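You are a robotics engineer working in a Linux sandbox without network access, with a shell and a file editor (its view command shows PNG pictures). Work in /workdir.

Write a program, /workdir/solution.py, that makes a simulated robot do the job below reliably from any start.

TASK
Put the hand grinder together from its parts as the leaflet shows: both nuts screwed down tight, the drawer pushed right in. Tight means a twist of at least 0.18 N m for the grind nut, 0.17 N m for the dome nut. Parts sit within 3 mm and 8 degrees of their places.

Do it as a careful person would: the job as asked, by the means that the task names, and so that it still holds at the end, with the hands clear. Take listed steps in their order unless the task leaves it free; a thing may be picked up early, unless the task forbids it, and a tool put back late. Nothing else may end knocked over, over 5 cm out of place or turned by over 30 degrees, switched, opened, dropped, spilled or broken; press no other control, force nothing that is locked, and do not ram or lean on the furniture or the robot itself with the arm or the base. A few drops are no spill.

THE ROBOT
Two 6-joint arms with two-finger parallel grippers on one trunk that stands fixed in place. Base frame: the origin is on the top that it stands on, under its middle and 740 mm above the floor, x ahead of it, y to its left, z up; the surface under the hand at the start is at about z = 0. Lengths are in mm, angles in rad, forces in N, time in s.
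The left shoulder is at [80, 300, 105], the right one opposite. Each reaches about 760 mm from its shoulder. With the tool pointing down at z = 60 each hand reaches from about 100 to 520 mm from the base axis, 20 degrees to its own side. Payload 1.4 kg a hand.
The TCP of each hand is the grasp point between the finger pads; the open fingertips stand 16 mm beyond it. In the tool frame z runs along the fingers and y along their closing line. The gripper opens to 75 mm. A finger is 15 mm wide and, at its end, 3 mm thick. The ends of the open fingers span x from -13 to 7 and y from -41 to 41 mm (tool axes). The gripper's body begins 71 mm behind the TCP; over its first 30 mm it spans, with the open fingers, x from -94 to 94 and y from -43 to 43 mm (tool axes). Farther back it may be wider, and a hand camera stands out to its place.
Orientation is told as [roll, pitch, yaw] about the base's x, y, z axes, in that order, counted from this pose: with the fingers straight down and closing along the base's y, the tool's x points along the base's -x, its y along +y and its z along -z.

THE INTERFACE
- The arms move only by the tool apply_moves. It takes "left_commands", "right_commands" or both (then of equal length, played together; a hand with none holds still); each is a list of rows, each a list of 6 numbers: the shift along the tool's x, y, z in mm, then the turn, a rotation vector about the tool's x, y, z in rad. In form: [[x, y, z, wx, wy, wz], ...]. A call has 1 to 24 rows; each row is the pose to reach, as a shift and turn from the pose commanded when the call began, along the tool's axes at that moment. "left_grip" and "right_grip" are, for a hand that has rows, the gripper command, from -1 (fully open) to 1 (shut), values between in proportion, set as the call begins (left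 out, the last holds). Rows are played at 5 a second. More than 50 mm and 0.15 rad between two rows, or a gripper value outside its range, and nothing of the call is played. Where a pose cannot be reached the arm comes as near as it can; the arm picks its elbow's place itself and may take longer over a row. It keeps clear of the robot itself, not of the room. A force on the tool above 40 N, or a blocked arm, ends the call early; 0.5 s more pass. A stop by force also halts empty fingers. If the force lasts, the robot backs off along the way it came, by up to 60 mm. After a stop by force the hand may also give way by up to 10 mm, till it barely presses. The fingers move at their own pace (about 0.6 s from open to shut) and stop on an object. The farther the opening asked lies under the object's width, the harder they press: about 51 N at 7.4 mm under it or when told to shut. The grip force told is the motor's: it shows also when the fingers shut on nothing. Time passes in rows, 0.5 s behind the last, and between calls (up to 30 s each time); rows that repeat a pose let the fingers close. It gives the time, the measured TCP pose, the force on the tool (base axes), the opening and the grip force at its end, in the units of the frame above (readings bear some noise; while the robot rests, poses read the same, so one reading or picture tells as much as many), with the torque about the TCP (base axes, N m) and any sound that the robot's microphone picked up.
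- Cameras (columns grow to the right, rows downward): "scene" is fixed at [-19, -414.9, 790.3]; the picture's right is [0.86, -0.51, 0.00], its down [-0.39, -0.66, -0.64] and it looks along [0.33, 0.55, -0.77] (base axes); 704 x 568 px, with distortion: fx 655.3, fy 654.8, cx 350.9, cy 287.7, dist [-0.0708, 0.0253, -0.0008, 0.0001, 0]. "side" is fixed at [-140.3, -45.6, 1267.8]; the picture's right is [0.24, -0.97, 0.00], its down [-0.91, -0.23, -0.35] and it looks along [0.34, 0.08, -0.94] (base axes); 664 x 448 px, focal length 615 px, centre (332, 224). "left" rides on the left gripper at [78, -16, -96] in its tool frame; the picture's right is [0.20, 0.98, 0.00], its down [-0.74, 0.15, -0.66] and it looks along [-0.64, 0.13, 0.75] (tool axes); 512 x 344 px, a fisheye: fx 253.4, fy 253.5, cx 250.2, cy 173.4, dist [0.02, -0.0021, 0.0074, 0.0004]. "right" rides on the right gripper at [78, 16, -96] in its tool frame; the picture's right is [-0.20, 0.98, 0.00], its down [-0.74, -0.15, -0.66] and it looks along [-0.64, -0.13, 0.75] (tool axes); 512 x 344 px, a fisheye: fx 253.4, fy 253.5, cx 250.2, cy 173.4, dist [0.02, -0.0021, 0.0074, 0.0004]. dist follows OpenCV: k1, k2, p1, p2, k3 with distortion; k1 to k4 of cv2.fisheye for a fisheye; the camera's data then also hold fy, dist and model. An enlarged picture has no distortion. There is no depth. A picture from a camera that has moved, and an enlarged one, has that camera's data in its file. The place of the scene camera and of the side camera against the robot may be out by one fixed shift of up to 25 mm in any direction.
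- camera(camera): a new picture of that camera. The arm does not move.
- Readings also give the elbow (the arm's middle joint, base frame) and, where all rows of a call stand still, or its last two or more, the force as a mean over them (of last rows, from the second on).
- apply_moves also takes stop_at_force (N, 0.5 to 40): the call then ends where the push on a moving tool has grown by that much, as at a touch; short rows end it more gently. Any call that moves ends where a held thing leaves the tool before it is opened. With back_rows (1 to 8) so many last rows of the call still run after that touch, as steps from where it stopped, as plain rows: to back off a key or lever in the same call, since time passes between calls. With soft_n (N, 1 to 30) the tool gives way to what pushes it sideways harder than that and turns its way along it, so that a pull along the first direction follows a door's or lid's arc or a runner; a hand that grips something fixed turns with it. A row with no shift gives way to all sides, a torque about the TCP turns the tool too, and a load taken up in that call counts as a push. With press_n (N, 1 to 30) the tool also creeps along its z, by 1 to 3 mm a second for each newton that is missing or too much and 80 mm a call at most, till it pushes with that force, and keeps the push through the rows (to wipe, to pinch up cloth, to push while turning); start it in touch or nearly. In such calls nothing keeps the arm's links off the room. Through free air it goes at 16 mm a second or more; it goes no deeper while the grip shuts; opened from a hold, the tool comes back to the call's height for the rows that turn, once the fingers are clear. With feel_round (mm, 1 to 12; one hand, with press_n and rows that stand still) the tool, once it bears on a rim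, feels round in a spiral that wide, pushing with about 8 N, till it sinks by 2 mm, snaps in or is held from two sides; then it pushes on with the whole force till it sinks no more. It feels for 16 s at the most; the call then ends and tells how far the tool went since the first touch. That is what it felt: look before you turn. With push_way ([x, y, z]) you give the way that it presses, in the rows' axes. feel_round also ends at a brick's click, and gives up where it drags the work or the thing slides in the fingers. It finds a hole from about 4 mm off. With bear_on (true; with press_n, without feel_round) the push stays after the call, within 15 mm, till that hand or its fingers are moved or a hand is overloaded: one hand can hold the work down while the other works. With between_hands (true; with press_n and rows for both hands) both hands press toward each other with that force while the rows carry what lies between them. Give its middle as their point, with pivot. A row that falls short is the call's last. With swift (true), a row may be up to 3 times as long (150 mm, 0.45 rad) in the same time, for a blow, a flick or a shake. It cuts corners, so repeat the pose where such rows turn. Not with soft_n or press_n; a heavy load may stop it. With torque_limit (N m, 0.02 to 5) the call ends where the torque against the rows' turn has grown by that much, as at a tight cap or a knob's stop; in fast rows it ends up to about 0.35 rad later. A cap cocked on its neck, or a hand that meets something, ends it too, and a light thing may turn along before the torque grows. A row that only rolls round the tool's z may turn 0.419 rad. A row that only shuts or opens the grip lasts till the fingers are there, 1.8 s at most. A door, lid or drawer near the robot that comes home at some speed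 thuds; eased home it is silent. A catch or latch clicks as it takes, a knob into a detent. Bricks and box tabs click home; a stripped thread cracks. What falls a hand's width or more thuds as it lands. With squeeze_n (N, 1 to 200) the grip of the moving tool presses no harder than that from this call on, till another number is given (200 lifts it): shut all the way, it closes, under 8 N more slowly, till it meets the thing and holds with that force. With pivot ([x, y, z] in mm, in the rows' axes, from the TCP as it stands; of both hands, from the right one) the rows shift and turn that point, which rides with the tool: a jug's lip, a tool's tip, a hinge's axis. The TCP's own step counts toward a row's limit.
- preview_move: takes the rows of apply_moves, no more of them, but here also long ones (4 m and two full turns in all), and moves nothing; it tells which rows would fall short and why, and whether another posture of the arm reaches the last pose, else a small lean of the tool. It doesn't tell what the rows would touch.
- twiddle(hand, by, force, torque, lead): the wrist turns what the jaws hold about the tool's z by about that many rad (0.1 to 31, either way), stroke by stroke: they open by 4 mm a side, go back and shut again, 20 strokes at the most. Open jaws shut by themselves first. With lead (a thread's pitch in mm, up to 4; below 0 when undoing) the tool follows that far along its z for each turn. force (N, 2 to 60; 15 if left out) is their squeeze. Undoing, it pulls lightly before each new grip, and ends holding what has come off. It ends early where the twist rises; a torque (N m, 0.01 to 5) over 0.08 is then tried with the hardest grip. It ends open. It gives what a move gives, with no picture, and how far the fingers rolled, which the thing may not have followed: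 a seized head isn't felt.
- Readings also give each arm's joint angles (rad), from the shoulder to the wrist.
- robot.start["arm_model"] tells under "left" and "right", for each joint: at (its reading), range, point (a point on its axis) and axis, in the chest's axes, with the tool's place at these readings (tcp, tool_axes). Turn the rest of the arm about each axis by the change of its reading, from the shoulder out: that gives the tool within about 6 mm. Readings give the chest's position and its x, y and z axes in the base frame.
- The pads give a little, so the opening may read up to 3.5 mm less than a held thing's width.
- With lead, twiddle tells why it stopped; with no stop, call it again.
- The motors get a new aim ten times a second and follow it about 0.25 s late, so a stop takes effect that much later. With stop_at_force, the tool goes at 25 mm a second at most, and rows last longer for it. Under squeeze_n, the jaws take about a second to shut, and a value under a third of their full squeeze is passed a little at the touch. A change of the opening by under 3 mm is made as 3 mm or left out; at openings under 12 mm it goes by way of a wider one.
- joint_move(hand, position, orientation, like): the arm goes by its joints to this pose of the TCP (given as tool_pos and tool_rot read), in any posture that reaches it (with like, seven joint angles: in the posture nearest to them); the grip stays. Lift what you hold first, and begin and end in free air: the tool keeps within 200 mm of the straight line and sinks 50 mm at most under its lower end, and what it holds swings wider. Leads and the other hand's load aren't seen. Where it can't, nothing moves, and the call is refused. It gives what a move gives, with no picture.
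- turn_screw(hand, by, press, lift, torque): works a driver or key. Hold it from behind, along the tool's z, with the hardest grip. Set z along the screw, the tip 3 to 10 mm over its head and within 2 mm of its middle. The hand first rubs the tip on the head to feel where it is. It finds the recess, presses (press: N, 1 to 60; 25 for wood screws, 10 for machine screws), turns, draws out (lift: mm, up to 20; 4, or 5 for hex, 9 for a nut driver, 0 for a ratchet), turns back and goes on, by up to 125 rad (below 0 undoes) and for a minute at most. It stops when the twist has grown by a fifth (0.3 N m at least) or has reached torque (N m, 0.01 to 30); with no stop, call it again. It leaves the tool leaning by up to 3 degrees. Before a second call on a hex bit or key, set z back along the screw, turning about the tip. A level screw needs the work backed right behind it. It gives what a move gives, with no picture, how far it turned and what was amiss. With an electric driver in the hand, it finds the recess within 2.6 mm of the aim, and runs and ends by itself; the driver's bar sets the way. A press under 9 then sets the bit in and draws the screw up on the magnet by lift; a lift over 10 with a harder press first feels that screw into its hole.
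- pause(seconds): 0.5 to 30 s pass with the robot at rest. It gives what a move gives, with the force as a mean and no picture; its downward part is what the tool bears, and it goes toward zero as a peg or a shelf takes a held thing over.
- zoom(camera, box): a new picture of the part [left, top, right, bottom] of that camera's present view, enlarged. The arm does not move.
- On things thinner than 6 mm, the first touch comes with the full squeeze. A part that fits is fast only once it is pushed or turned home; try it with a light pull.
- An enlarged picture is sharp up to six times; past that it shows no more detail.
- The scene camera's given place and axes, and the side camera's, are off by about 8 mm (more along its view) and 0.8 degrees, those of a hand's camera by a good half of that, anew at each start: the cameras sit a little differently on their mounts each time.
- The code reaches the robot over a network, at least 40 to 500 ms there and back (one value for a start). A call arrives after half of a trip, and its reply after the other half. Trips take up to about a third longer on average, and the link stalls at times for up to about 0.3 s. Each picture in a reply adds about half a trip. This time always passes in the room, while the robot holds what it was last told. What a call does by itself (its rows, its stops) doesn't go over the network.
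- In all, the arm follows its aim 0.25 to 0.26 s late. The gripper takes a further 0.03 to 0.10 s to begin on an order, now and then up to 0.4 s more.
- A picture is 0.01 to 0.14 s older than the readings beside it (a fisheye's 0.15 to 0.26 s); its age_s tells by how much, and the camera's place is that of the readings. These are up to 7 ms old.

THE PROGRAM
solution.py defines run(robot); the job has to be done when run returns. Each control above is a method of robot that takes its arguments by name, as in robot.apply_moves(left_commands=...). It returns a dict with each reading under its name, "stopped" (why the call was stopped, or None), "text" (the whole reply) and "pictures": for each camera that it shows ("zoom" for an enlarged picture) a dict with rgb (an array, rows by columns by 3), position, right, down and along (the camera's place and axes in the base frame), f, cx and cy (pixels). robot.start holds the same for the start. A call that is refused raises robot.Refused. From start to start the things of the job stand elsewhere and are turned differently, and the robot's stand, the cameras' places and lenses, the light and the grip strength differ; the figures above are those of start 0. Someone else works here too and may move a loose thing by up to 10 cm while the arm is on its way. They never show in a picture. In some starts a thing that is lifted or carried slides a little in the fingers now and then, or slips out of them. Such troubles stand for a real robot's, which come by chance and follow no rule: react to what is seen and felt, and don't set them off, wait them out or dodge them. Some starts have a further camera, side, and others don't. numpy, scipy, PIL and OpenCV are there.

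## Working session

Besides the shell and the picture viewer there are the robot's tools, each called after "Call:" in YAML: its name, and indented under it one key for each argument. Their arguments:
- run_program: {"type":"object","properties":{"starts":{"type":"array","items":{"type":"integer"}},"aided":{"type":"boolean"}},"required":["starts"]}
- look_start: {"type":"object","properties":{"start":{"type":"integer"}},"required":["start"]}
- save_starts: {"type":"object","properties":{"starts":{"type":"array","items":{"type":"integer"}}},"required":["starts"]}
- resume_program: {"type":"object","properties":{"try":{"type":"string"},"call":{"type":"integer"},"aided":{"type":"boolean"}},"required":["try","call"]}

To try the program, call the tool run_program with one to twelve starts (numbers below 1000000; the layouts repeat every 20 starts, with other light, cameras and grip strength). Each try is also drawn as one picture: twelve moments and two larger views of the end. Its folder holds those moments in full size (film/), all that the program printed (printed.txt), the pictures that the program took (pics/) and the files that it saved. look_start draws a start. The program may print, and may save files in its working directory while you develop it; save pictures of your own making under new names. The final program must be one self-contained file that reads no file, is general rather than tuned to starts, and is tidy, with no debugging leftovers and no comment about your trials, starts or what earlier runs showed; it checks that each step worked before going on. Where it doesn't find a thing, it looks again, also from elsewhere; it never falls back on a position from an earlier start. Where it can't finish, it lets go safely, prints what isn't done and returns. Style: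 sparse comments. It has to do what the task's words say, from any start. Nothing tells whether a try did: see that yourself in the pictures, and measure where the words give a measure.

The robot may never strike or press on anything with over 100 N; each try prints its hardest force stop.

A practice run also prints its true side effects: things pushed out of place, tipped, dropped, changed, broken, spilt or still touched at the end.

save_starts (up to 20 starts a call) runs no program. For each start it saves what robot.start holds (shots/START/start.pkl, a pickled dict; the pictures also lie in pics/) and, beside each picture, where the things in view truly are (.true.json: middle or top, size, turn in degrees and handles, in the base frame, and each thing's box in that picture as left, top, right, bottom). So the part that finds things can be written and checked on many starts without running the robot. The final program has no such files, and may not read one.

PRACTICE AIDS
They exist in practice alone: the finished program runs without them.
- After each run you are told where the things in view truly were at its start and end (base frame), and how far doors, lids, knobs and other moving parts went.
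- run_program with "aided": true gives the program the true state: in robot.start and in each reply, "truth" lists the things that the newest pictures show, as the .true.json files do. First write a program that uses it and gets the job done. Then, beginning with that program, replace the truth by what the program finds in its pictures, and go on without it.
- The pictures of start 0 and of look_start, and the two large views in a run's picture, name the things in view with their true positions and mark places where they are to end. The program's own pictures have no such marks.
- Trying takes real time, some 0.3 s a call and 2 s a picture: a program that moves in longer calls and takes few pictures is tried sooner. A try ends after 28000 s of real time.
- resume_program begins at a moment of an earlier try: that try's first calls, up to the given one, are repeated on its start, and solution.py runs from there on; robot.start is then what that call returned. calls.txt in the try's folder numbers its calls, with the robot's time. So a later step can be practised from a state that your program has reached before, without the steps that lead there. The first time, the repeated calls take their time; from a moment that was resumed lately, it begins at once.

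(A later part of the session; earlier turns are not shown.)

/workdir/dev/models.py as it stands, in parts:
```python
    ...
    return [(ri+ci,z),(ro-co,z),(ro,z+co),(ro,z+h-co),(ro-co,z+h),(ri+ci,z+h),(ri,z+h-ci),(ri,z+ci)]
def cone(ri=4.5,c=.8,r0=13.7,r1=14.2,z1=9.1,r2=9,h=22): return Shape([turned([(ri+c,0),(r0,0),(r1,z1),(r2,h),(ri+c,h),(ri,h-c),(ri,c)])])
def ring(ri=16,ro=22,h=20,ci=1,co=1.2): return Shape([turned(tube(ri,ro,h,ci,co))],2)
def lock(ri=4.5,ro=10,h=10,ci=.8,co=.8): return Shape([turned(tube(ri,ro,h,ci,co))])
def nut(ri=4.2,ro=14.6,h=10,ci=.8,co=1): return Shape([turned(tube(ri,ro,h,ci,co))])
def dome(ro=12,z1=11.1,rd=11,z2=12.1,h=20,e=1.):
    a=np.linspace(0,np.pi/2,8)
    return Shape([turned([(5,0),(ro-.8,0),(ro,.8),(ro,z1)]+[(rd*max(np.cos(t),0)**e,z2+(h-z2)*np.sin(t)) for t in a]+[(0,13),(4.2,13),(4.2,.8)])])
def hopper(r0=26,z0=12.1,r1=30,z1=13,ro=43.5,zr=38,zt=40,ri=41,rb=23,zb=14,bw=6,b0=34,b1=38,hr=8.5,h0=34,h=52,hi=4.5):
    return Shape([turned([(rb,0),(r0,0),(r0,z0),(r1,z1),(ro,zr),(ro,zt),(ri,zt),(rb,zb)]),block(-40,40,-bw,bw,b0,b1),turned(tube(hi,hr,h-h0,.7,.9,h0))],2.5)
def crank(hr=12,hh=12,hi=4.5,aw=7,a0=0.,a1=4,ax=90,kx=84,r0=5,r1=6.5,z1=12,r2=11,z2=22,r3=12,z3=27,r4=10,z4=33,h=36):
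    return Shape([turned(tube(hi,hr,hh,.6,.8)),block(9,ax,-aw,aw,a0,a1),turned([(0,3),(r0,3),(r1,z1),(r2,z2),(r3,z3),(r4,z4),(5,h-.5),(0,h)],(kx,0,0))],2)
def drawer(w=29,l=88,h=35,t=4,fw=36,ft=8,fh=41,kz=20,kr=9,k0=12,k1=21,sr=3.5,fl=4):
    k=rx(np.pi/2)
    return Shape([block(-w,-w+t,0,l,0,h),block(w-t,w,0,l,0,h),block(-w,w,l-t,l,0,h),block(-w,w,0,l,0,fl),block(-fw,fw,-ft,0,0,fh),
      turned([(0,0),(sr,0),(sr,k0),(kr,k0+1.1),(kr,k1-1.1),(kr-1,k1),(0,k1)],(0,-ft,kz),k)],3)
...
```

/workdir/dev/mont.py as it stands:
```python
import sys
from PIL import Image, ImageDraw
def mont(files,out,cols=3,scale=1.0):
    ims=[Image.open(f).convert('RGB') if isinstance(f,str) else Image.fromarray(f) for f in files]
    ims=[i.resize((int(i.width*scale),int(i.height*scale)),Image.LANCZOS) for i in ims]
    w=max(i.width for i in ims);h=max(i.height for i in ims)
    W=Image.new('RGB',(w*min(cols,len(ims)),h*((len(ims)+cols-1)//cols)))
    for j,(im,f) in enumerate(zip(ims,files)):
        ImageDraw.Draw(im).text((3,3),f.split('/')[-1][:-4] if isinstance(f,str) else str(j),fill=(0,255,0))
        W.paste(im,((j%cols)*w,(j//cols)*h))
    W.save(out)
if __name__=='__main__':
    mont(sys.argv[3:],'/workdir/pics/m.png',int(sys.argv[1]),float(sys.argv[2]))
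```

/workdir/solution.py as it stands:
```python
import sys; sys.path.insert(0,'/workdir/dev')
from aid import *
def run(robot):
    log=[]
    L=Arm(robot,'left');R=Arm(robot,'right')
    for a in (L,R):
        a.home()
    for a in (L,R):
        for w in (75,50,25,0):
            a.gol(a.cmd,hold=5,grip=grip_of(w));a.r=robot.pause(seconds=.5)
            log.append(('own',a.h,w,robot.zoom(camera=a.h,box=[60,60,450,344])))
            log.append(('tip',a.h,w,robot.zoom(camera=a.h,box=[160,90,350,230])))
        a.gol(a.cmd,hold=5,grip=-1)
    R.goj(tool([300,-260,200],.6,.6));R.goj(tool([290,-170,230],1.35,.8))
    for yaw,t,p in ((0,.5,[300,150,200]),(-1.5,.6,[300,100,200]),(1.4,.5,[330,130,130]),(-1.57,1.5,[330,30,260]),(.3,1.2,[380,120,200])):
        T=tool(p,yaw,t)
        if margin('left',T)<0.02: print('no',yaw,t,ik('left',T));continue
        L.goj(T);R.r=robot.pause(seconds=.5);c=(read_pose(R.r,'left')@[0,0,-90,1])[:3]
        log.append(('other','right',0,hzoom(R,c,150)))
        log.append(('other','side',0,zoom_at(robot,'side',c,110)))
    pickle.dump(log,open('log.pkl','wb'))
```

View /workdir/start0/pics/000_scene.png

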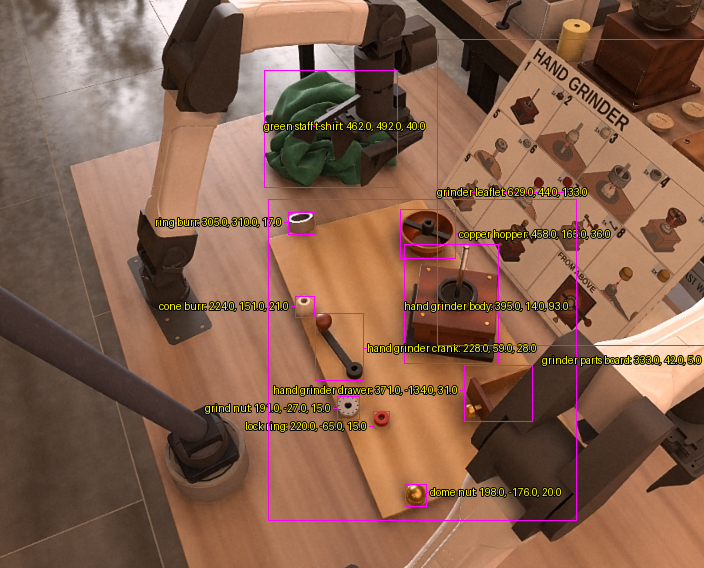

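```bash
cd /workdir; ls runs/008_start5 runs/008_start5/pics | head -80; ls pics; cat shots/5/pics/000_side.true.json | head -c 3000; cat dev/v1.py dev/dims.py
```

```text
runs/008_start5:
calls.txt
film
film.png
log.pkl
pics
printed.txt
solution.py

runs/008_start5/pics:
000_left.json
000_left.png
000_right.json
000_right.png
000_scene.json
000_scene.png
000_side.json
000_side.png
005_zoom.json
005_zoom.png
009_zoom.json
009_zoom.png
012_zoom.json
012_zoom.png
018_zoom.json
018_zoom.png
022_zoom.json
022_zoom.png
025_zoom.json
025_zoom.png
031_zoom.json
031_zoom.png
035_zoom.json
035_zoom.png
038_zoom.json
038_zoom.png
044_zoom.json
044_zoom.png
048_zoom.json
048_zoom.png
051_zoom.json
051_zoom.png
056_zoom.json
056_zoom.png
060_zoom.json
060_zoom.png
063_zoom.json
063_zoom.png
067_zoom.json
067_zoom.png
070_zoom.json
070_zoom.png
074_zoom.json
074_zoom.png
081_zoom.json
081_zoom.png
084_zoom.json
084_zoom.png
088_zoom.json
088_zoom.png
094_zoom.json
094_zoom.png
097_zoom.json
097_zoom.png
101_zoom.json
101_zoom.png
107_zoom.json
107_zoom.png
110_zoom.json
110_zoom.png
114_zoom.json
114_zoom.png
120_zoom.json
120_zoom.png
123_zoom.json
123_zoom.png
127_zoom.json
127_zoom.png
132_zoom.json
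132_zoom.png
m.png
m2.png
mont0.png
mont12.png
mont18.png
mont6.png
{"time_s": 0.0, "things": [{"name": "hand grinder body", "centre": [384.0, 21.0, 93.0], "size": [126.0, 119.0, 166.0], "yaw": -85.0, "tilt": 0, "foot_top_z": [10.0, 176.0], "box": [282, 153, 377, 249]}, {"name": "cone burr", "centre": [331.0, 252.0, 21.0], "size": [29.0, 28.0, 22.0], "yaw": -78.0, "tilt": 0, "foot_top_z": [10.0, 32.0], "box": [197, 150, 215, 167]}, {"name": "ring burr", "centre": [249.0, 7.0, 20.0], "size": [44.0, 44.0, 20.0], "yaw": 43.0, "tilt": 0, "foot_top_z": [10.0, 30.0], "box": [280, 257, 306, 284]}, {"name": "copper hopper", "centre": [424.0, 227.0, 36.0], "size": [87.0, 87.0, 52.0], "yaw": -85.0, "tilt": 0, "foot_top_z": [10.0, 62.0], "box": [220, 95, 269, 141]}, {"name": "lock ring", "centre": [311.0, 120.0, 15.0], "size": [20.0, 20.0, 10.0], "yaw": 36.0, "tilt": 0, "foot_top_z": [10.0, 20.0], "box": [254, 201, 266, 213]}, {"name": "hand grinder crank", "centre": [313.0, -190.0, 28.0], "size": [108.0, 24.0, 36.0], "yaw": 81.0, "tilt": 0, "foot_top_z": [10.0, 46.0], "box": [386, 278, 437, 327]}, {"name": "hand grinder drawer", "centre": [431.0, -141.0, 31.0], "size": [72.0, 117.0, 41.0], "yaw": -85.0, "tilt": 0, "foot_top_z": [10.0, 51.0], "box": [394, 191, 454, 260]}, {"name": "grind nut", "centre": [255.0, -92.0, 15.0], "size": [30.0, 29.0, 10.0], "yaw": -85.0, "tilt": 0, "foot_top_z": [10.0, 20.0], "box": [335, 290, 353, 309]}, {"name": "dome nut", "centre": [228.0, -182.0, 20.0], "size": [24.0, 24.0, 20.0], "yaw": 118.0, "tilt": 0, "foot_top_z": [10.0, 30.0], "box": [372, 336, 387, 351]}, {"name": "green staff t-shirt", "centre": [349.0, 478.0, 40.0], "corners": [[252.0, 579.0, 13.0], [265.0, 357.0, 21.0], [447.0, 366.0, 3.0], [379.0, 601.0, 58.0]], "top_z": 130.0, "own_corners":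 [[426.0, 378.0, 2.0], [228.0, 478.0, 2.0], [236.0, 462.0, 19.0], [401.0, 486.0, 1.0]], "lies_open": 0.14, "neck": [270.0, 524.0, 11.0], "box": [47, 25, 194, 158]}, {"name": "grinder parts board", "centre": [346.0, 17.0, 5.0], "size": [500.0, 280.0, 10.0], "yaw": -85.0, "tilt": 0, "foot_top_z": [0.0, 10.0], "box": [157, 113, 481, 363]}, {"name": "grinder leaflet", "centre": [623.0, 18.0, 133.0], "size": [420.0, 193.0, 265.0], "yaw": -83.0, "tilt": 0, "foot_top_z": [0.0, 265.0], "box": [278, 0, 580, 193]}]}from aid import *
from models import *
from mont import mont
import inspect,time,sys
P,log=pickle.load(open('../runs/008_start5/log.pkl','rb'))
def truepose(o,shape):
    R=rz(np.radians(o['yaw']));return pose(R,np.array(o['centre'])-R@shape.middle)
if __name__=='__main__':
  ims=[];out={}
  for i,(n,h,cmd,r) in enumerate(log):
    if i in (14,15): continue
    sh=MAKE[n]();T=truepose(P[n],sh);c=apply(T,sh.middle)
    t0=time.time()
    v=View(r['pictures']['zoom'],c,sh.radius+16,160);T1,s0=match(sh,T,v,span=22)
    T1,s1=fit(sh,T1,[v],up=[0,0,1],up_sd=.08)
    v=View(r['pictures']['zoom'],apply(T1,sh.middle),sh.radius*1.1+2,320 if sh.radius>30 else 220)
    T1,s=fit(sh,T1,[v],up=[0,0,1],up_sd=.08)
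    print(i,n,round(s0,2),round(s1,2),round(s,2),(apply(T1,sh.middle)-c).round(1),np.degrees(T1[:2,2]).round(1),round(time.time()-t0,2))
    ims.append(draw(v,[(sh,T1)],330/v.size));out[i]=T1
  mont(ims,'../pics/m.png',6);pickle.dump(out,open('fit1.pkl','wb'))
from v1 import *
import vis
def fitdims(make,obs,fixed=(),sd=1.5,iters=(5,4,3,2.5,2,1.5,1.2,1.2),start={}):
    sig=inspect.signature(make).parameters;names=[k for k in sig if k not in fixed]
    x0=np.array([start.get(k,sig[k].default) for k in names],float);x=x0.copy();Ts=[o[1] for o in obs]
    mk=lambda x:make(**dict(zip(names,x)))
    for spread in iters:
        sh=mk(x);D=[]
        for j in range(len(x)):
            for eps in (1e-3,-1e-3,1e-4):
                y=x.copy();y[j]+=eps;s2=mk(y)
                if len(s2.point)==len(sh.point): D.append((s2.point-sh.point)/eps);break
            else: D.append(0*sh.point)
        D=np.array(D);n=len(x);rows=[]
        for k,(v,_) in enumerate(obs):
            idx,uv,nr,w=v.samples(sh,Ts[k]);ok=v.shows(uv)
            rows.append((idx[ok],uv[ok],nr[ok],w[ok],*v.edge_peaks(uv[ok],nr[ok],int(2.5*spread)+2,1.1)))
        xs=x.copy()
        for sigma in np.geomspace(spread,max(.7,spread/2),5):
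            N=n+6*len(obs);H=np.zeros((N,N));g=np.zeros(N);H[:n,:n]=np.eye(n)/sd**2;g[:n]=(x0-x)/sd**2;sc=[]
            for k,(v,_) in enumerate(obs):
                idx,uv,nr,w,off,st=rows[k];T=Ts[k];cen=apply(T,sh.middle)
                p=apply(T,sh.point[idx]+np.tensordot(x-xs,D[:,idx],1));c=apply(inv(v.T),p)
                gap=off-((v.project(p)-uv)*nr).sum(1)[:,None];share=st*np.exp(-gap**2/2/sigma**2);mass=share.sum(1)+.15
                mv=np.c_[nr,-(nr*c[:,:2]).sum(1)/c[:,2]]*(v.f/c[:,2:])@v.T[:3,:3].T
                J=np.zeros((len(p),N));J[:,:n]=np.einsum('jik,ik->ij',D[:,idx]@T[:3,:3].T,mv);J[:,n+6*k:n+6*k+6]=np.c_[mv,np.cross(p-cen,mv)]
                ww=w/mass/sigma**2*.3;H+=J.T@(J*(ww*share.sum(1))[:,None]);g+=J.T@(ww*(share*gap).sum(1))
                H[n+6*k:n+6*k+6,n+6*k:n+6*k+6]+=np.diag([.01]*3+[4]*3)
                sc.append(w@(st*np.exp(-gap**2/2)).max(1)/w.sum())
            d=np.linalg.solve(H,g)*1.3;x=x+d[:n]
            Ts=[nudge(T,apply(T,sh.middle),d[n+6*k:n+6*k+6]) for k,T in enumerate(Ts)]
    e=np.sqrt(np.diag(np.linalg.inv(H)))
    print(make.__name__,','.join(f'{k}={a:.2f}'+('?' if s>.4 else '') for k,a,s in zip(names,x,e)),np.round(sc,2))
    return mk(x),Ts
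if __name__=='__main__':
    F=pickle.load(open('fit1.pkl','rb'));ims=[]
    fixed=dict(cone=['h'],ring=['ro'],lock=['ro'],nut=['h'],dome=['h','e'],hopper=['h'],crank=['h','kx'],drawer=['fw'],body=['bw'])
    for n in sys.argv[1:] or MAKE:
        sh=MAKE[n]();obs=[]
        for i,T in F.items():
            if log[i][0]==n and i not in (32,30): obs.append((View(log[i][3]['pictures']['zoom'],apply(T,sh.middle),sh.radius*1.1+2,560 if sh.radius>30 else 300),T))
        sh,Ts=fitdims(MAKE[n],obs,fixed[n])
        print('   ',[np.degrees(T[:2,2]).round(1) for T in Ts])
        if sh.radius>30: ims+=[draw(v,[(sh,T)],1) for (v,_),T in zip(obs,Ts)][:3]
    mont(ims,'../pics/m.png',3)
```

```bash
cd /workdir/dev; python3 - <<'E'
s=open('models.py').read()
s=s.replace("def cone(ri=4.5,c=.8,r0=13.7,r1=14.2,z1=9.1,r2=9,h=22)","def cone(ri=4.27,c=1.,r0=14.8,r1=15.,z1=10.2,r2=9.27,h=22)")
s=s.replace("def ring(ri=16,ro=22,h=20,ci=1,co=1.2)","def ring(ri=15.2,ro=22,h=20,ci=1.2,co=1.2)")
s=s.replace("def lock(ri=4.5,","def lock(ri=4.33,")
s=s.replace("def nut(ri=4.2,ro=14.6,h=10,ci=.8,co=1)","def nut(ri=4.27,ro=15.,h=10,ci=.85,co=.85)")
s=s.replace("def dome(ro=12,z1=11.1,rd=11,z2=12.1,h=20,e=1.)","def dome(ro=12.1,z1=12.3,rd=11.46,z2=11.7,h=20,e=1.)")
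s=s.replace("def hopper(r0=26,z0=12.1,r1=30,z1=13,ro=43.5,zr=38,zt=40,ri=41,rb=23,zb=14,bw=6,b0=34,b1=38,hr=8.5,h0=34,h=52,hi=4.5)","def hopper(r0=28.3,z0=12.1,r1=32.1,z1=15.5,ro=43.6,zr=37.8,zt=38.2,ri=40.5,rb=23.7,zb=15.5,bw=4.83,b0=32.45,b1=36.65,hr=10,h0=30.6,h=52,hi=5.3)")
s=s.replace("def crank(hr=12,hh=12,hi=4.5,aw=7,a0=0.,a1=4,ax=90,kx=84,r0=5,r1=6.5,z1=12,r2=11,z2=22,r3=12,z3=27,r4=10,z4=33,h=36)","def crank(hr=11.4,hh=11.8,hi=4.07,aw=5.8,a0=.57,a1=3.3,ax=91.5,kx=84,r0=5,r1=6.8,z1=12,r2=11.56,z2=21.7,r3=11.9,z3=28.5,r4=10.8,z4=32.1,h=36)")
s=s.replace("def drawer(w=29,l=88,h=35,t=4,fw=36,ft=8,fh=41,kz=20,kr=9,k0=12,k1=21,sr=3.5,fl=4)","def drawer(w=29.1,l=88.4,h=32.9,t=3.5,fw=36,ft=7.2,fh=40.3,kz=21.5,kr=8.7,k0=11.8,k1=21,sr=4,fl=4)")
open('models.py','w').write(s)
E
python3 v1.py | tail -35; cat ../runs/007_start5/solution.py; cat ../runs/007_start5/printed.txt | head -50
```

```text
0 cone 0.6 0.77 0.74 [-2.6  5.6 -1. ] [ 2.9 -2.3] 0.07
1 cone 0.53 0.77 0.8 [-1.   4.6 -6.6] [ 3.3 -2.7] 0.07
2 cone 0.45 0.64 0.73 [-0.   7.7 -4.7] [ 3.4 -3.4] 0.06
3 hopper 0.54 0.81 0.83 [-5.1  5.6  2.9] [ 3.5 -2.4] 0.16
4 hopper 0.54 0.78 0.77 [-3.9  4.5 -5.5] [ 3.3 -2.5] 0.15
5 hopper 0.48 0.8 0.77 [-3.2  5.1 -3.5] [ 3.5 -3.3] 0.16
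6 lock 0.6 0.8 0.84 [-0.9 14.2  6. ] [ 2.1 -3.3] 0.06
7 lock 0.62 0.81 0.86 [-0.  11.5 -3.7] [ 2.  -3.3] 0.07
8 lock 0.6 0.85 0.86 [ 1.1 11.5 -1.5] [ 1.9 -4.1] 0.06
9 ring 0.35 0.76 0.79 [ 6.8 17.8  7.2] [ 0.9 -3.4] 0.08
10 ring 0.43 0.76 0.86 [ 5.1 15.6 -1.2] [ 0.8 -3.4] 0.08
11 ring 0.5 0.72 0.82 [ 6.  15.4  1.2] [ 0.5 -4. ] 0.08
12 body 0.39 0.59 0.57 [  2.4  10.5 -10. ] [ 2.4 -3.8] 0.79
13 body 0.42 0.63 0.68 [ 1.6 13.1 -6.1] [ 2.5 -3.8] 0.78
16 body 0.44 0.66 0.74 [-0.1 17.5 -4.7] [ 2.3 -3.8] 0.81
17 body 0.42 0.64 0.68 [ 0.3 11.6 -5.9] [ 2.5 -3.8] 0.74
18 dome 0.54 0.73 0.7 [ 0.2 -7.2 -1.8] [-1.4  0.4] 0.07
19 dome 0.55 0.71 0.69 [ 0.9 -5.2 -4. ] [0.5 0.6] 0.07
20 dome 0.57 0.73 0.73 [ 1.2 -4.4 -2. ] [-0.6  0.8] 0.07
21 nut 0.57 0.67 0.67 [ 0.9 -7.   2.1] [-0.1  0.8] 0.07
22 nut 0.58 0.74 0.79 [ 2.  -5.4 -1.8] [0.3 0.4] 0.07
23 nut 0.57 0.76 0.8 [ 0.8 -3.4 -0.2] [-0.5  0.5] 0.07
24 crank 0.58 0.77 0.74 [-1.7 -7.4  0. ] [0.5 2.9] 0.12
25 crank 0.58 0.73 0.82 [-1.  -4.5 -3.5] [0.1 1.3] 0.12
26 crank 0.56 0.77 0.83 [-1.1 -3.3 -1.6] [-0.5  1. ] 0.12
27 drawer 0.5 0.56 0.55 [-0.1 -4.2 -9.3] [1.9 2.2] 0.2
28 drawer 0.54 0.7 0.72 [ 0.7 -3.3 -4.6] [-0.2  0.9] 0.2
29 drawer 0.43 0.54 0.45 [ 0.6 -9.6 -4.4] [1.4 4.9] 0.21
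30 body 0.38 0.54 0.52 [ 0.8 -7.1  0.7] [0.5 0.9] 0.73
31 body 0.4 0.61 0.67 [ 3.3 -8.1  1.4] [0.1 1. ] 0.79
32 body 0.27 0.4 0.48 [ 2.9 -8.5  3.4] [-0.   1.1] 0.77
33 body 0.38 0.55 0.52 [ 3.1 -8.7  1.4] [0.1 0.3] 0.74
34 body 0.51 0.69 0.73 [ 4.5 -8.6  0.8] [0.1 1.3] 0.8
35 body 0.41 0.61 0.66 [ 3.2 -8.2  1.6] [0.1 1. ] 0.75
import sys; sys.path.insert(0,'/workdir/dev')
from aid import *
def run(robot):
    a=Arm(robot,'left');B=np.array([380.5,20.7,0]);T=.6
    a.cmd=tool([391,32,200],azim('left',B),T)
    shift(a,[-3,0,0],hold=2)
    for i in range(3):
        shift(a,.7*([B[0],B[1],189]-C(a,'cone')),hold=2);a.show('servo');print(st(a,'cone'))
    robot.zoom(camera='left',box=[170,60,330,220])
    for i in range(4):
        ok=shift(a,[0,0,-3],step=2,hold=1);a.show('down');print(st(a,'cone'),st(a,'body'))
    robot.zoom(camera='left',box=[170,60,330,220])
    for i in range(9):
        ok=shift(a,[0,0,-12],step=4,stop_at_force=10);a.show('down');print(st(a,'cone'),st(a,'body'))
        if not ok: break
    zoom_at(robot,'scene',[B[0],B[1],110])
servo t 26.2 pos [386.8  33.4 192.5] err [ 0.6  3.  -4. ] [0.6 0.5 0.4] F [1.1, 0.0, 0.1] Tq [0.05, 0.04, -0.03] w 26.9 24.6
('cone', [382.0, 23.0, 190.0], -109.0, 1)
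servo t 27.5 pos [385.   31.6 192.4] err [-0.2  2.8 -3.4] [0.5 0.6 0.3] F [2.6, -0.6, 1.9] Tq [0.0, 0.05, -0.04] w 26.9 24.4
('cone', [380.0, 21.0, 189.0], -109.0, 1)
servo t 28.8 pos [385.   31.6 192.4] err [-0.6  3.  -3.4] [0.5 0.6 0.3] F [1.5, -0.6, 0.8] Tq [0.01, 0.04, -0.04] w 26.9 24.8
('cone', [380.0, 21.0, 189.0], -109.0, 1)
down t 30.2 pos [384.5  30.9 188.2] err [-1.1  2.3 -4.6] [0.5 0.6 0.3] F [0.7, -0.6, 1.2] Tq [0.0, 0.03, -0.03] w 26.9 24.2
('cone', [380.0, 20.0, 185.0], -109.0, 1) ('body', [384.0, 21.0, 93.0], -85.0, 0)
down t 31.5 pos [384.9  30.5 185.7] err [-0.7  1.9 -4.1] [0.3 0.5 0.2] F [1.3, 0.2, -0.1] Tq [-0.02, 0.08, -0.06] w 26.9 23.9
('cone', [380.0, 20.0, 183.0], -109.0, 1) ('body', [384.0, 21.0, 93.0], -85.0, 0)
down t 32.8 pos [384.6  30.5 181.6] err [-0.9  1.9 -5.2] [0.5 0.5 0.3] F [2.2, 0.2, 0.3] Tq [0.01, 0.06, -0.04] w 26.9 24.1
('cone', [380.0, 20.0, 179.0], -109.0, 1) ('body', [384.0, 21.0, 93.0], -85.0, 0)
down t 34.0 pos [384.8  30.7 178.9] err [-0.8  2.1 -4.9] [0.5 0.6 0.3] F [1.2, -0.2, -0.4] Tq [0.02, 0.09, -0.05] w 26.9 23.9
('cone', [380.0, 20.0, 176.0], -109.0, 1) ('body', [384.0, 21.0, 93.0], -85.0, 0)
down t 35.6 pos [384.4  30.5 165.9] err [-1.2  1.9 -5.9] [0.5 0.6 0.3] F [3.7, -2.1, 2.1] Tq [0.08, 0.05, -0.01] w 26.9 24.2
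('cone', [380.0, 20.0, 163.0], -109.0, 1) ('body', [384.0, 21.0, 93.0], -85.0, 0)
down t 37.1 pos [384.7  30.2 156.7] err [-0.9  1.6 -3.1] [0.5 0.5 0.3] F [2.6, -1.9, 0.9] Tq [0.01, 0.05, -0.05] w 26.9 24.6
('cone', [380.0, 20.0, 154.0], -109.0, 1) ('body', [384.0, 21.0, 93.0], -85.0, 0)
down t 38.6 pos [385.5  31.2 144.9] err [-0.1  2.6 -2.9] [0.3 0.3 0.4] F [5.1, -3.8, 1.6] Tq [0.09, 0.09, 0.01] w 26.9 24.9
('cone', [380.0, 20.0, 142.0], -109.0, 1) ('body', [384.0, 21.0, 93.0], -85.0, 0)
down t 40.0 pos [384.6  30.5 133.5] err [-0.9  1.9 -2.3] [0.4 0.3 0.3] F [3.1, -1.9, 1.8] Tq [0.04, 0.09, 0.0] w 26.9 24.1
('cone', [380.0, 20.0, 131.0], -109.0, 1) ('body', [384.0, 21.0, 93.0], -85.0, 0)
down t 41.5 pos [384.8  30.6 122.9] err [-0.8  2.  -0.9] [0.3 0.2 0.5] F [1.3, -1.0, 0.8] Tq [0.04, 0.06, 0.02] w 26.9 23.8
('cone', [380.0, 20.0, 120.0], -109.0, 1) ('body', [384.0, 21.0, 93.0], -85.0, 0)
down t 43.0 pos [384.9  30.9 111.1] err [-0.7  2.3 -0.7] [ 0.1 -0.   0.5] F [-0.5, 0.2, 1.0] Tq [-0.01, -0.01, 0.02] w 26.9 24.3
('cone', [380.0, 20.0, 108.0], -109.0, 1) ('body', [384.0, 21.0, 93.0], -85.0, 0)
down t 44.4 pos [384.6  30.4  99.6] err [-0.9  1.8 -0.2] [ 0.1 -0.   0.5] F [-2.2, 1.5, -0.7] Tq [0.0, 0.05, -0.03] w 26.9 23.9
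('cone', [380.0, 20.0, 97.0], -109.0, 1) ('body', [384.0, 21.0, 93.0], -85.0, 0)
down t 45.9 pos [384.7  30.7  89.3] err [-0.9  2.1  1.5] [-0.  -0.1  0.4] F [0.6, 0.0, 0.2] Tq [0.03, 0.02, 0.01] w 26.9 24.9
('cone', [380.0, 20.0, 87.0], -109.0, 1) ('body', [384.0, 21.0, 93.0], -85.0, 0)
   !! stopped in row 4 (left hand): the force on the tool changed by as much as was asked; the commanded pose now lies on the row's line, as far along as the tool got ["stopped in row 4 (left hand): the force on the tool changed by as much as was asked; the commanded pose now lies on the row's line, as far along as the tool got"]
down t 47.5 pos [384.4  30.5  88.9] err [-1.2  1.9 13.1] [-0.  -0.3  0.5] F [-1.2, 0.9, -0.8] Tq [0.08, 0.06, -0.01] w 26.9 24.0
('cone', [380.0, 21.0, 86.0], -110.0, 0) ('body', [384.0, 21.0, 93.0], -85.0, 0)
```

View /workdir/pics/m.png

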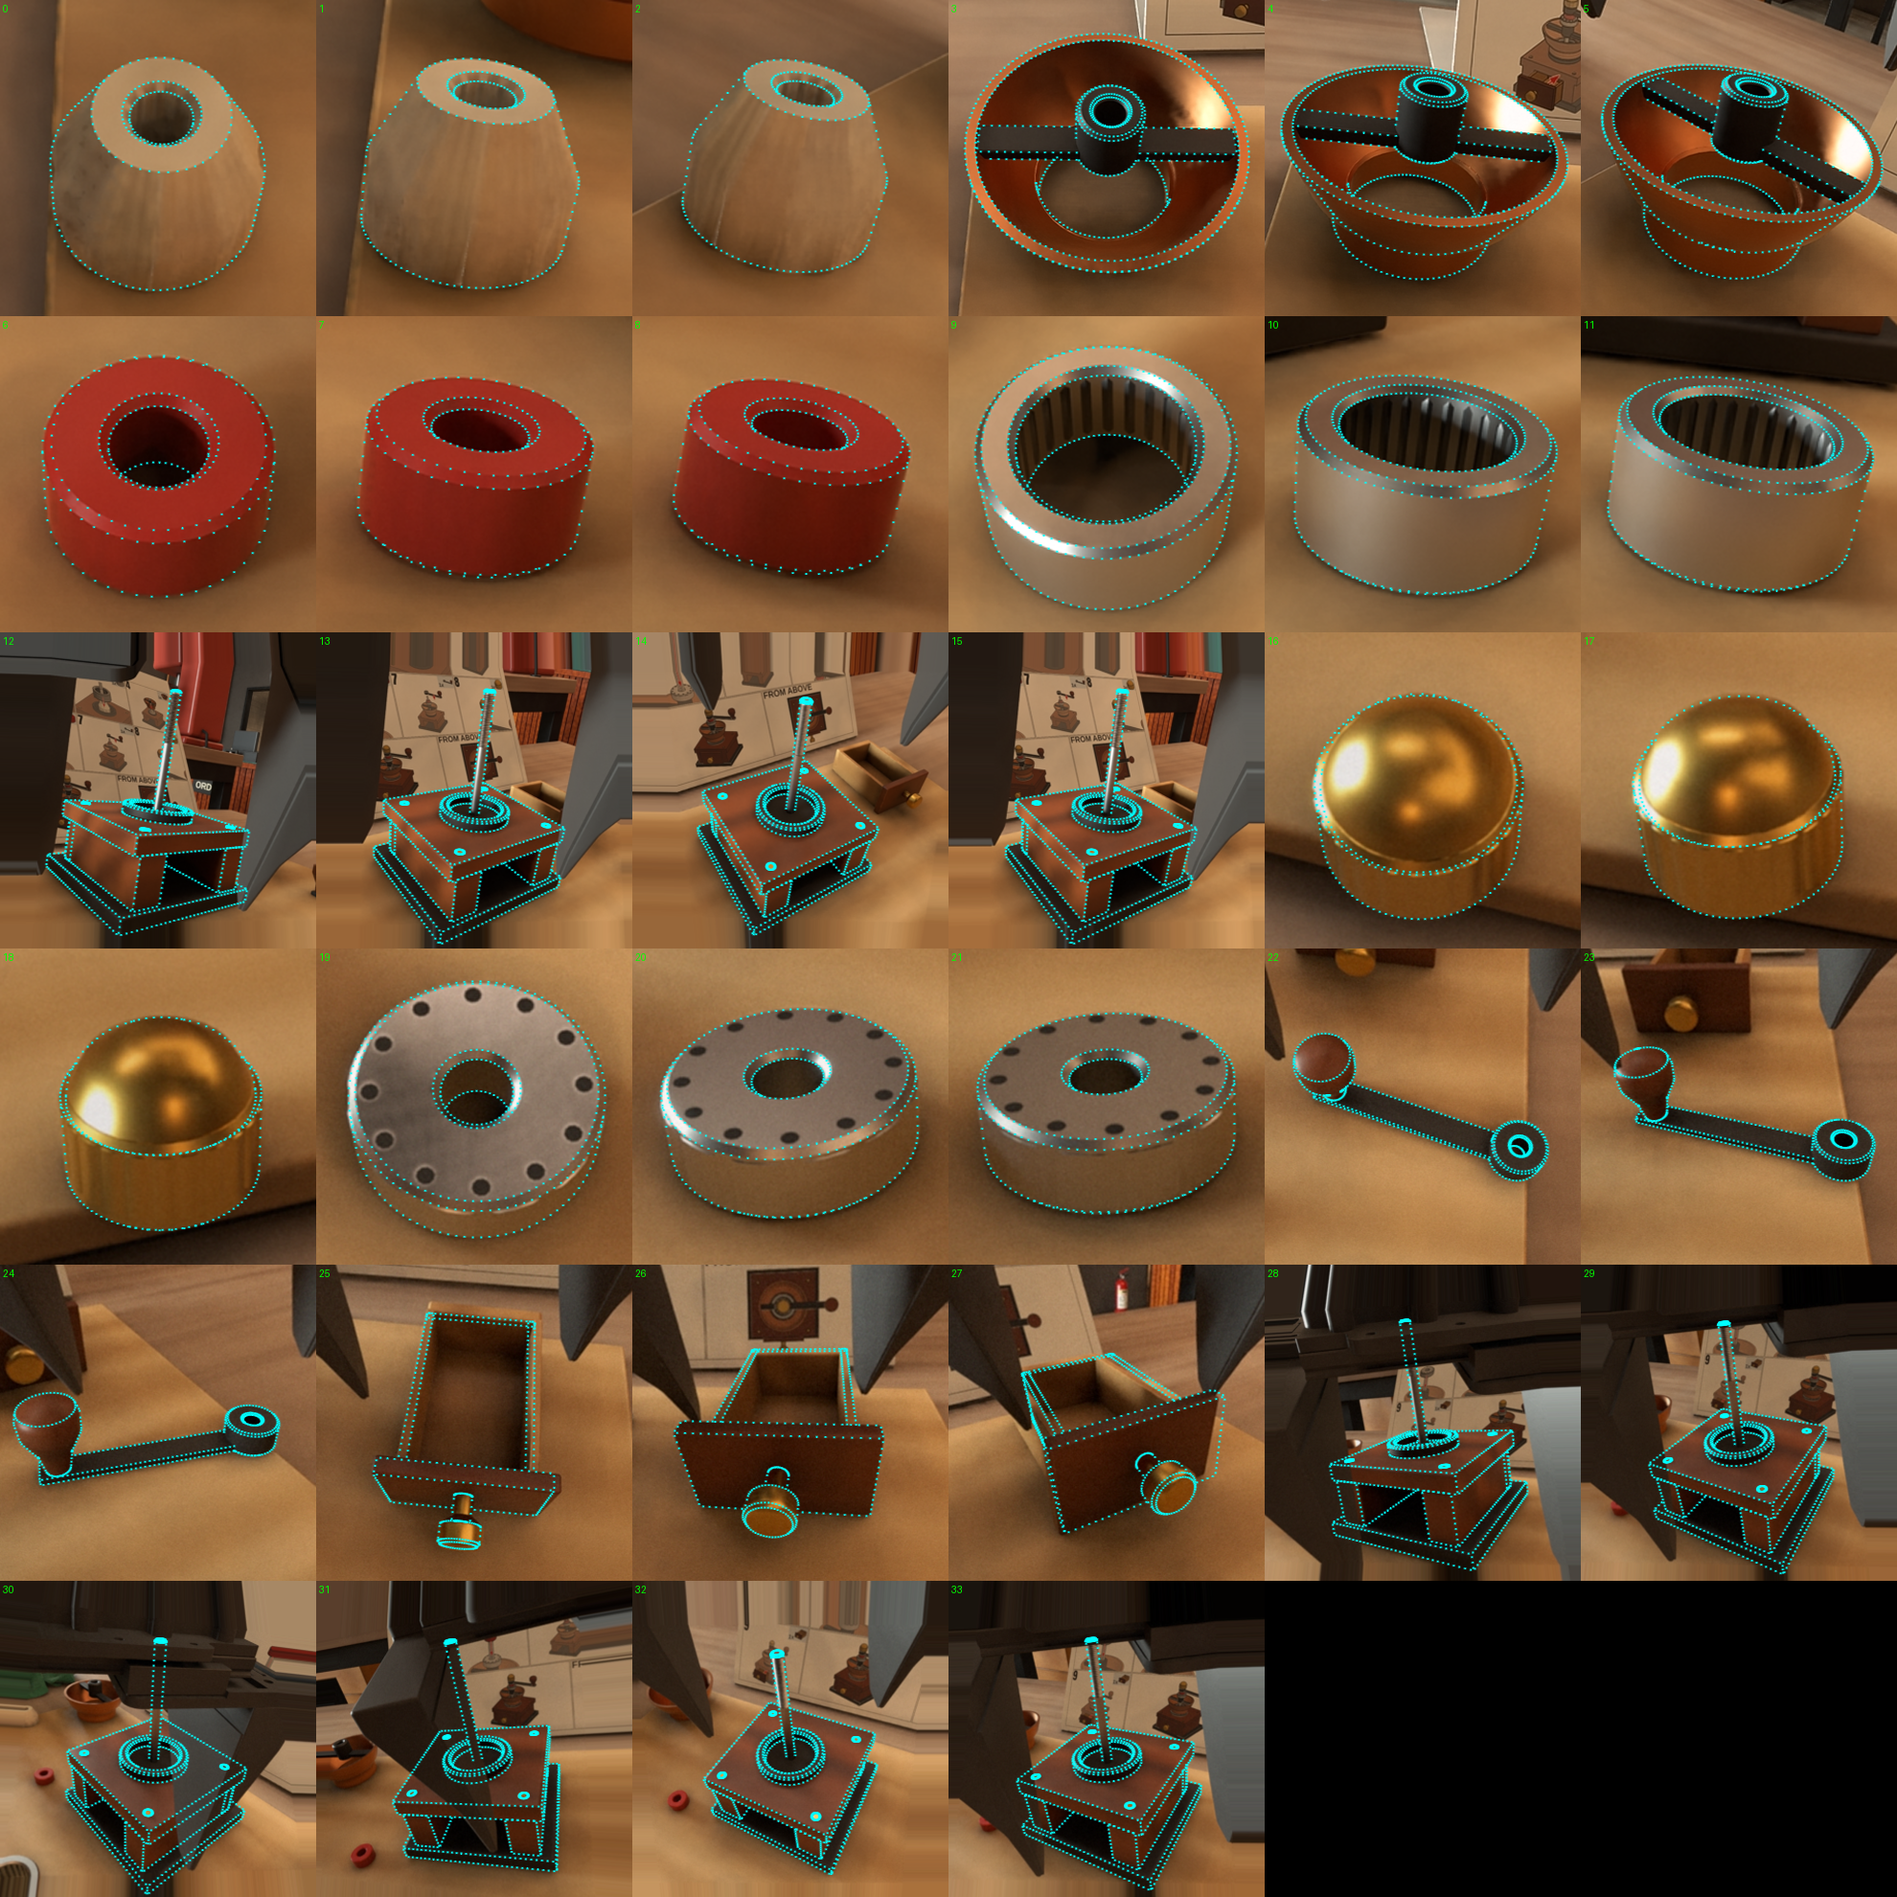

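```bash
cd /workdir/dev; python3 - <<'E'
from aid import *
from mont import mont
log=pickle.load(open('../runs/009_start5/log.pkl','rb'))
for i,(tag,cam,w,r) in enumerate(log): print(i,tag,cam,w,list(r['pictures']),r['pictures'][list(r['pictures'])[0]]['f'],r['left_width'],r['right_width'])
mont([list(r['pictures'].values())[0]['rgb'] for t,c,w,r in log if t=='other' or (c=='left' and w in(75,25))],'../pics/m.png',4,.75)
E
```

```text
Traceback (most recent call last):
  File "<stdin>", line 4, in <module>
KeyError: 'left_width'
```

View /workdir/pics/m.png

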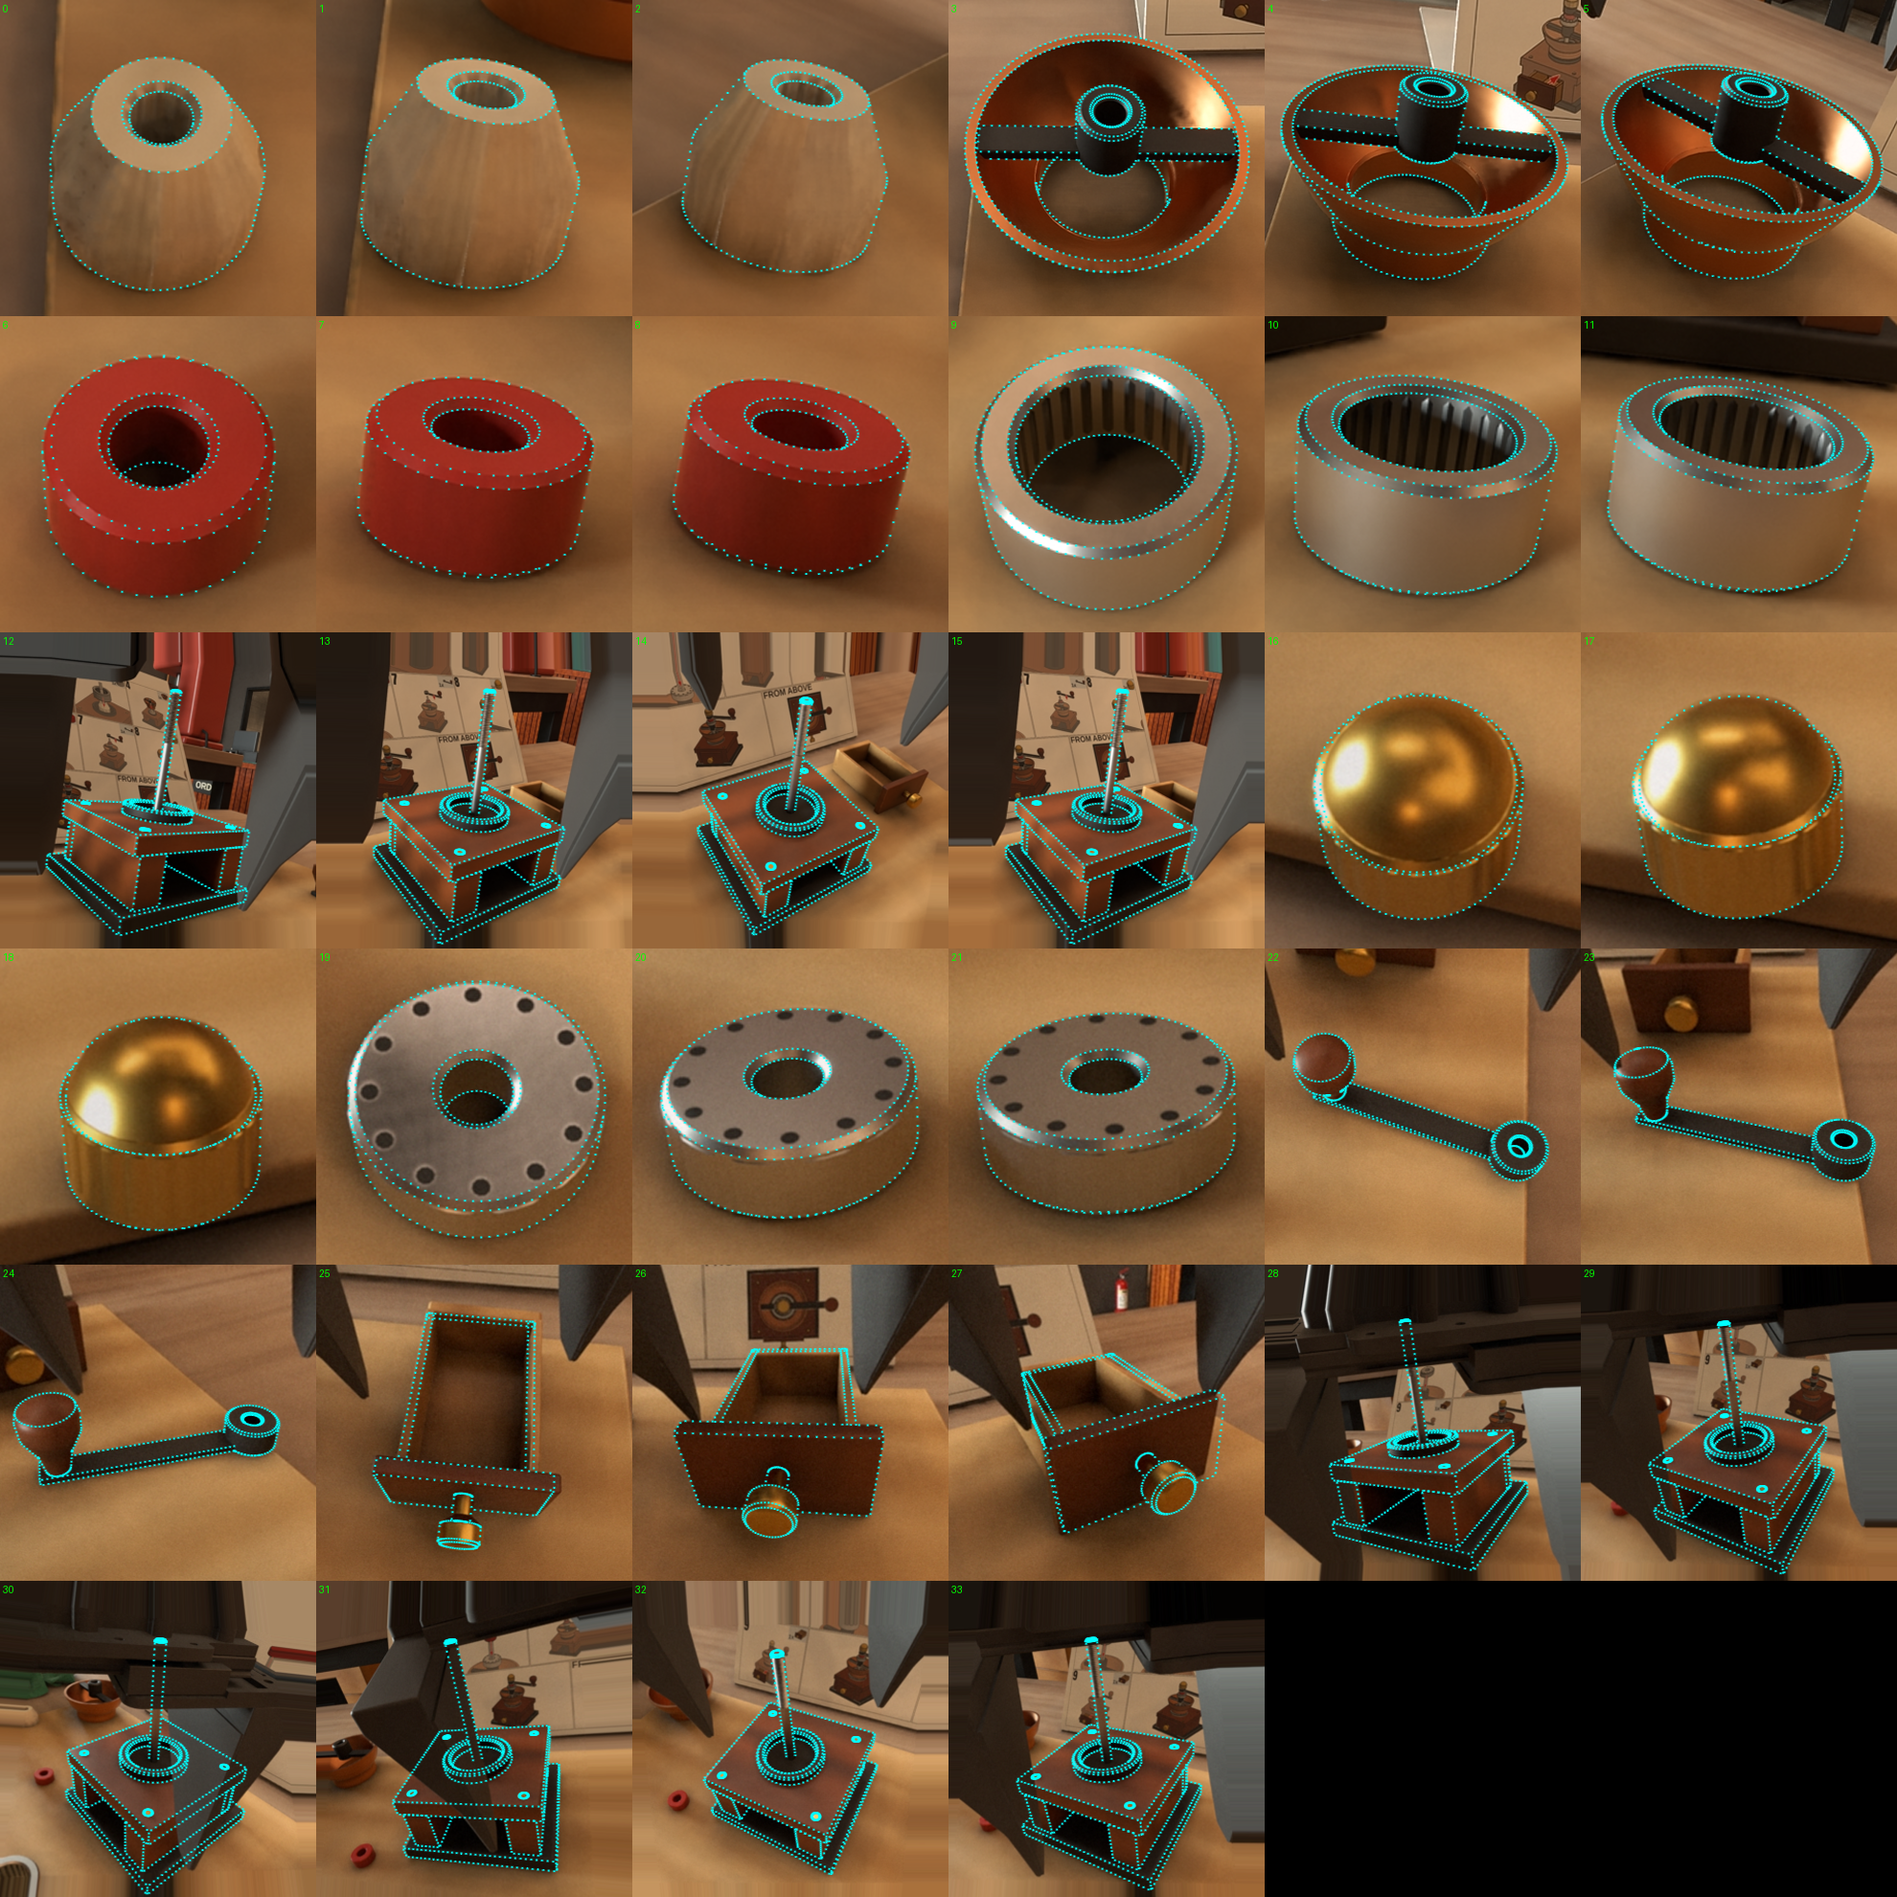

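```bash
cd /workdir/dev; rm ../pics/m.png; python3 - <<'E'
from aid import *
from mont import mont
log=pickle.load(open('../runs/009_start5/log.pkl','rb'))
for i,(tag,cam,w,r) in enumerate(log): print(i,tag,cam,w,list(r),r['pictures'][list(r['pictures'])[0]]['f'])
mont([list(r['pictures'].values())[0]['rgb'] for t,c,w,r in log if t=='other' or (c=='left' and w in(75,25))],'../pics/m.png',4,.7)
E
cat ../runs/009_start5/solution.py
```

```text
0 own left 75 ['stopped', 'text', '0.87 times; it has an f, cx and cy of its own', 'pictures'] 219.6
1 tip left 75 ['stopped', 'text', '2.48 times; it has an f, cx and cy of its own', 'pictures'] 628.5
2 own left 50 ['stopped', 'text', '0.87 times; it has an f, cx and cy of its own', 'pictures'] 219.6
3 tip left 50 ['stopped', 'text', '2.48 times; it has an f, cx and cy of its own', 'pictures'] 628.5
4 own left 25 ['stopped', 'text', '0.87 times; it has an f, cx and cy of its own', 'pictures'] 219.6
5 tip left 25 ['stopped', 'text', '2.48 times; it has an f, cx and cy of its own', 'pictures'] 628.5
6 own left 0 ['stopped', 'text', '0.87 times; it has an f, cx and cy of its own', 'pictures'] 219.6
7 tip left 0 ['stopped', 'text', '2.48 times; it has an f, cx and cy of its own', 'pictures'] 628.5
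8 own right 75 ['stopped', 'text', '0.87 times; it has an f, cx and cy of its own', 'pictures'] 219.6
9 tip right 75 ['stopped', 'text', '2.48 times; it has an f, cx and cy of its own', 'pictures'] 628.5
10 own right 50 ['stopped', 'text', '0.87 times; it has an f, cx and cy of its own', 'pictures'] 219.6
11 tip right 50 ['stopped', 'text', '2.48 times; it has an f, cx and cy of its own', 'pictures'] 628.5
12 own right 25 ['stopped', 'text', '0.87 times; it has an f, cx and cy of its own', 'pictures'] 219.6
13 tip right 25 ['stopped', 'text', '2.48 times; it has an f, cx and cy of its own', 'pictures'] 628.5
14 own right 0 ['stopped', 'text', '0.87 times; it has an f, cx and cy of its own', 'pictures'] 219.6
15 tip right 0 ['stopped', 'text', '2.48 times; it has an f, cx and cy of its own', 'pictures'] 628.5
16 other right 0 ['stopped', 'text', '2.30 times; it has an f, cx and cy of its own', 'pictures'] 583.6
17 other side 0 ['stopped', 'text', '2.72 times; it has an f, cx and cy of its own', 'pictures'] 1493.6
18 other right 0 ['stopped', 'text', '2.49 times; it has an f, cx and cy of its own', 'pictures'] 630.8
19 other side 0 ['stopped', 'text', '2.72 times; it has an f, cx and cy of its own', 'pictures'] 1493.6
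20 other right 0 ['stopped', 'text', '2.41 times; it has an f, cx and cy of its own', 'pictures'] 610.8
21 other side 0 ['stopped', 'text', '2.72 times; it has an f, cx and cy of its own', 'pictures'] 1493.6
22 other right 0 ['stopped', 'text', '2.17 times; it has an f, cx and cy of its own', 'pictures'] 550.9
23 other side 0 ['stopped', 'text', '2.72 times; it has an f, cx and cy of its own', 'pictures'] 1493.6
import sys; sys.path.insert(0,'/workdir/dev')
from aid import *
def run(robot):
    log=[]
    L=Arm(robot,'left');R=Arm(robot,'right')
    for a in (L,R):
        a.home()
    for a in (L,R):
        for w in (75,50,25,0):
            a.gol(a.cmd,hold=5,grip=grip_of(w));a.r=robot.pause(seconds=.5)
            log.append(('own',a.h,w,robot.zoom(camera=a.h,box=[60,60,450,344])))
            log.append(('tip',a.h,w,robot.zoom(camera=a.h,box=[160,90,350,230])))
        a.gol(a.cmd,hold=5,grip=-1)
    R.goj(tool([300,-260,200],.6,.6));R.goj(tool([290,-170,230],1.35,.8))
    for yaw,t,p in ((0,.5,[300,150,200]),(-1.5,.6,[300,100,200]),(1.4,.5,[330,130,130]),(-1.57,1.5,[330,30,260]),(.3,1.2,[380,120,200])):
        T=tool(p,yaw,t)
        if margin('left',T)<0.02: print('no',yaw,t,ik('left',T));continue
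        L.goj(T);R.r=robot.pause(seconds=.5);c=(read_pose(R.r,'left')@[0,0,-90,1])[:3]
        log.append(('other','right',0,hzoom(R,c,150)))
        log.append(('other','side',0,zoom_at(robot,'side',c,110)))
    pickle.dump(log,open('log.pkl','wb'))
```

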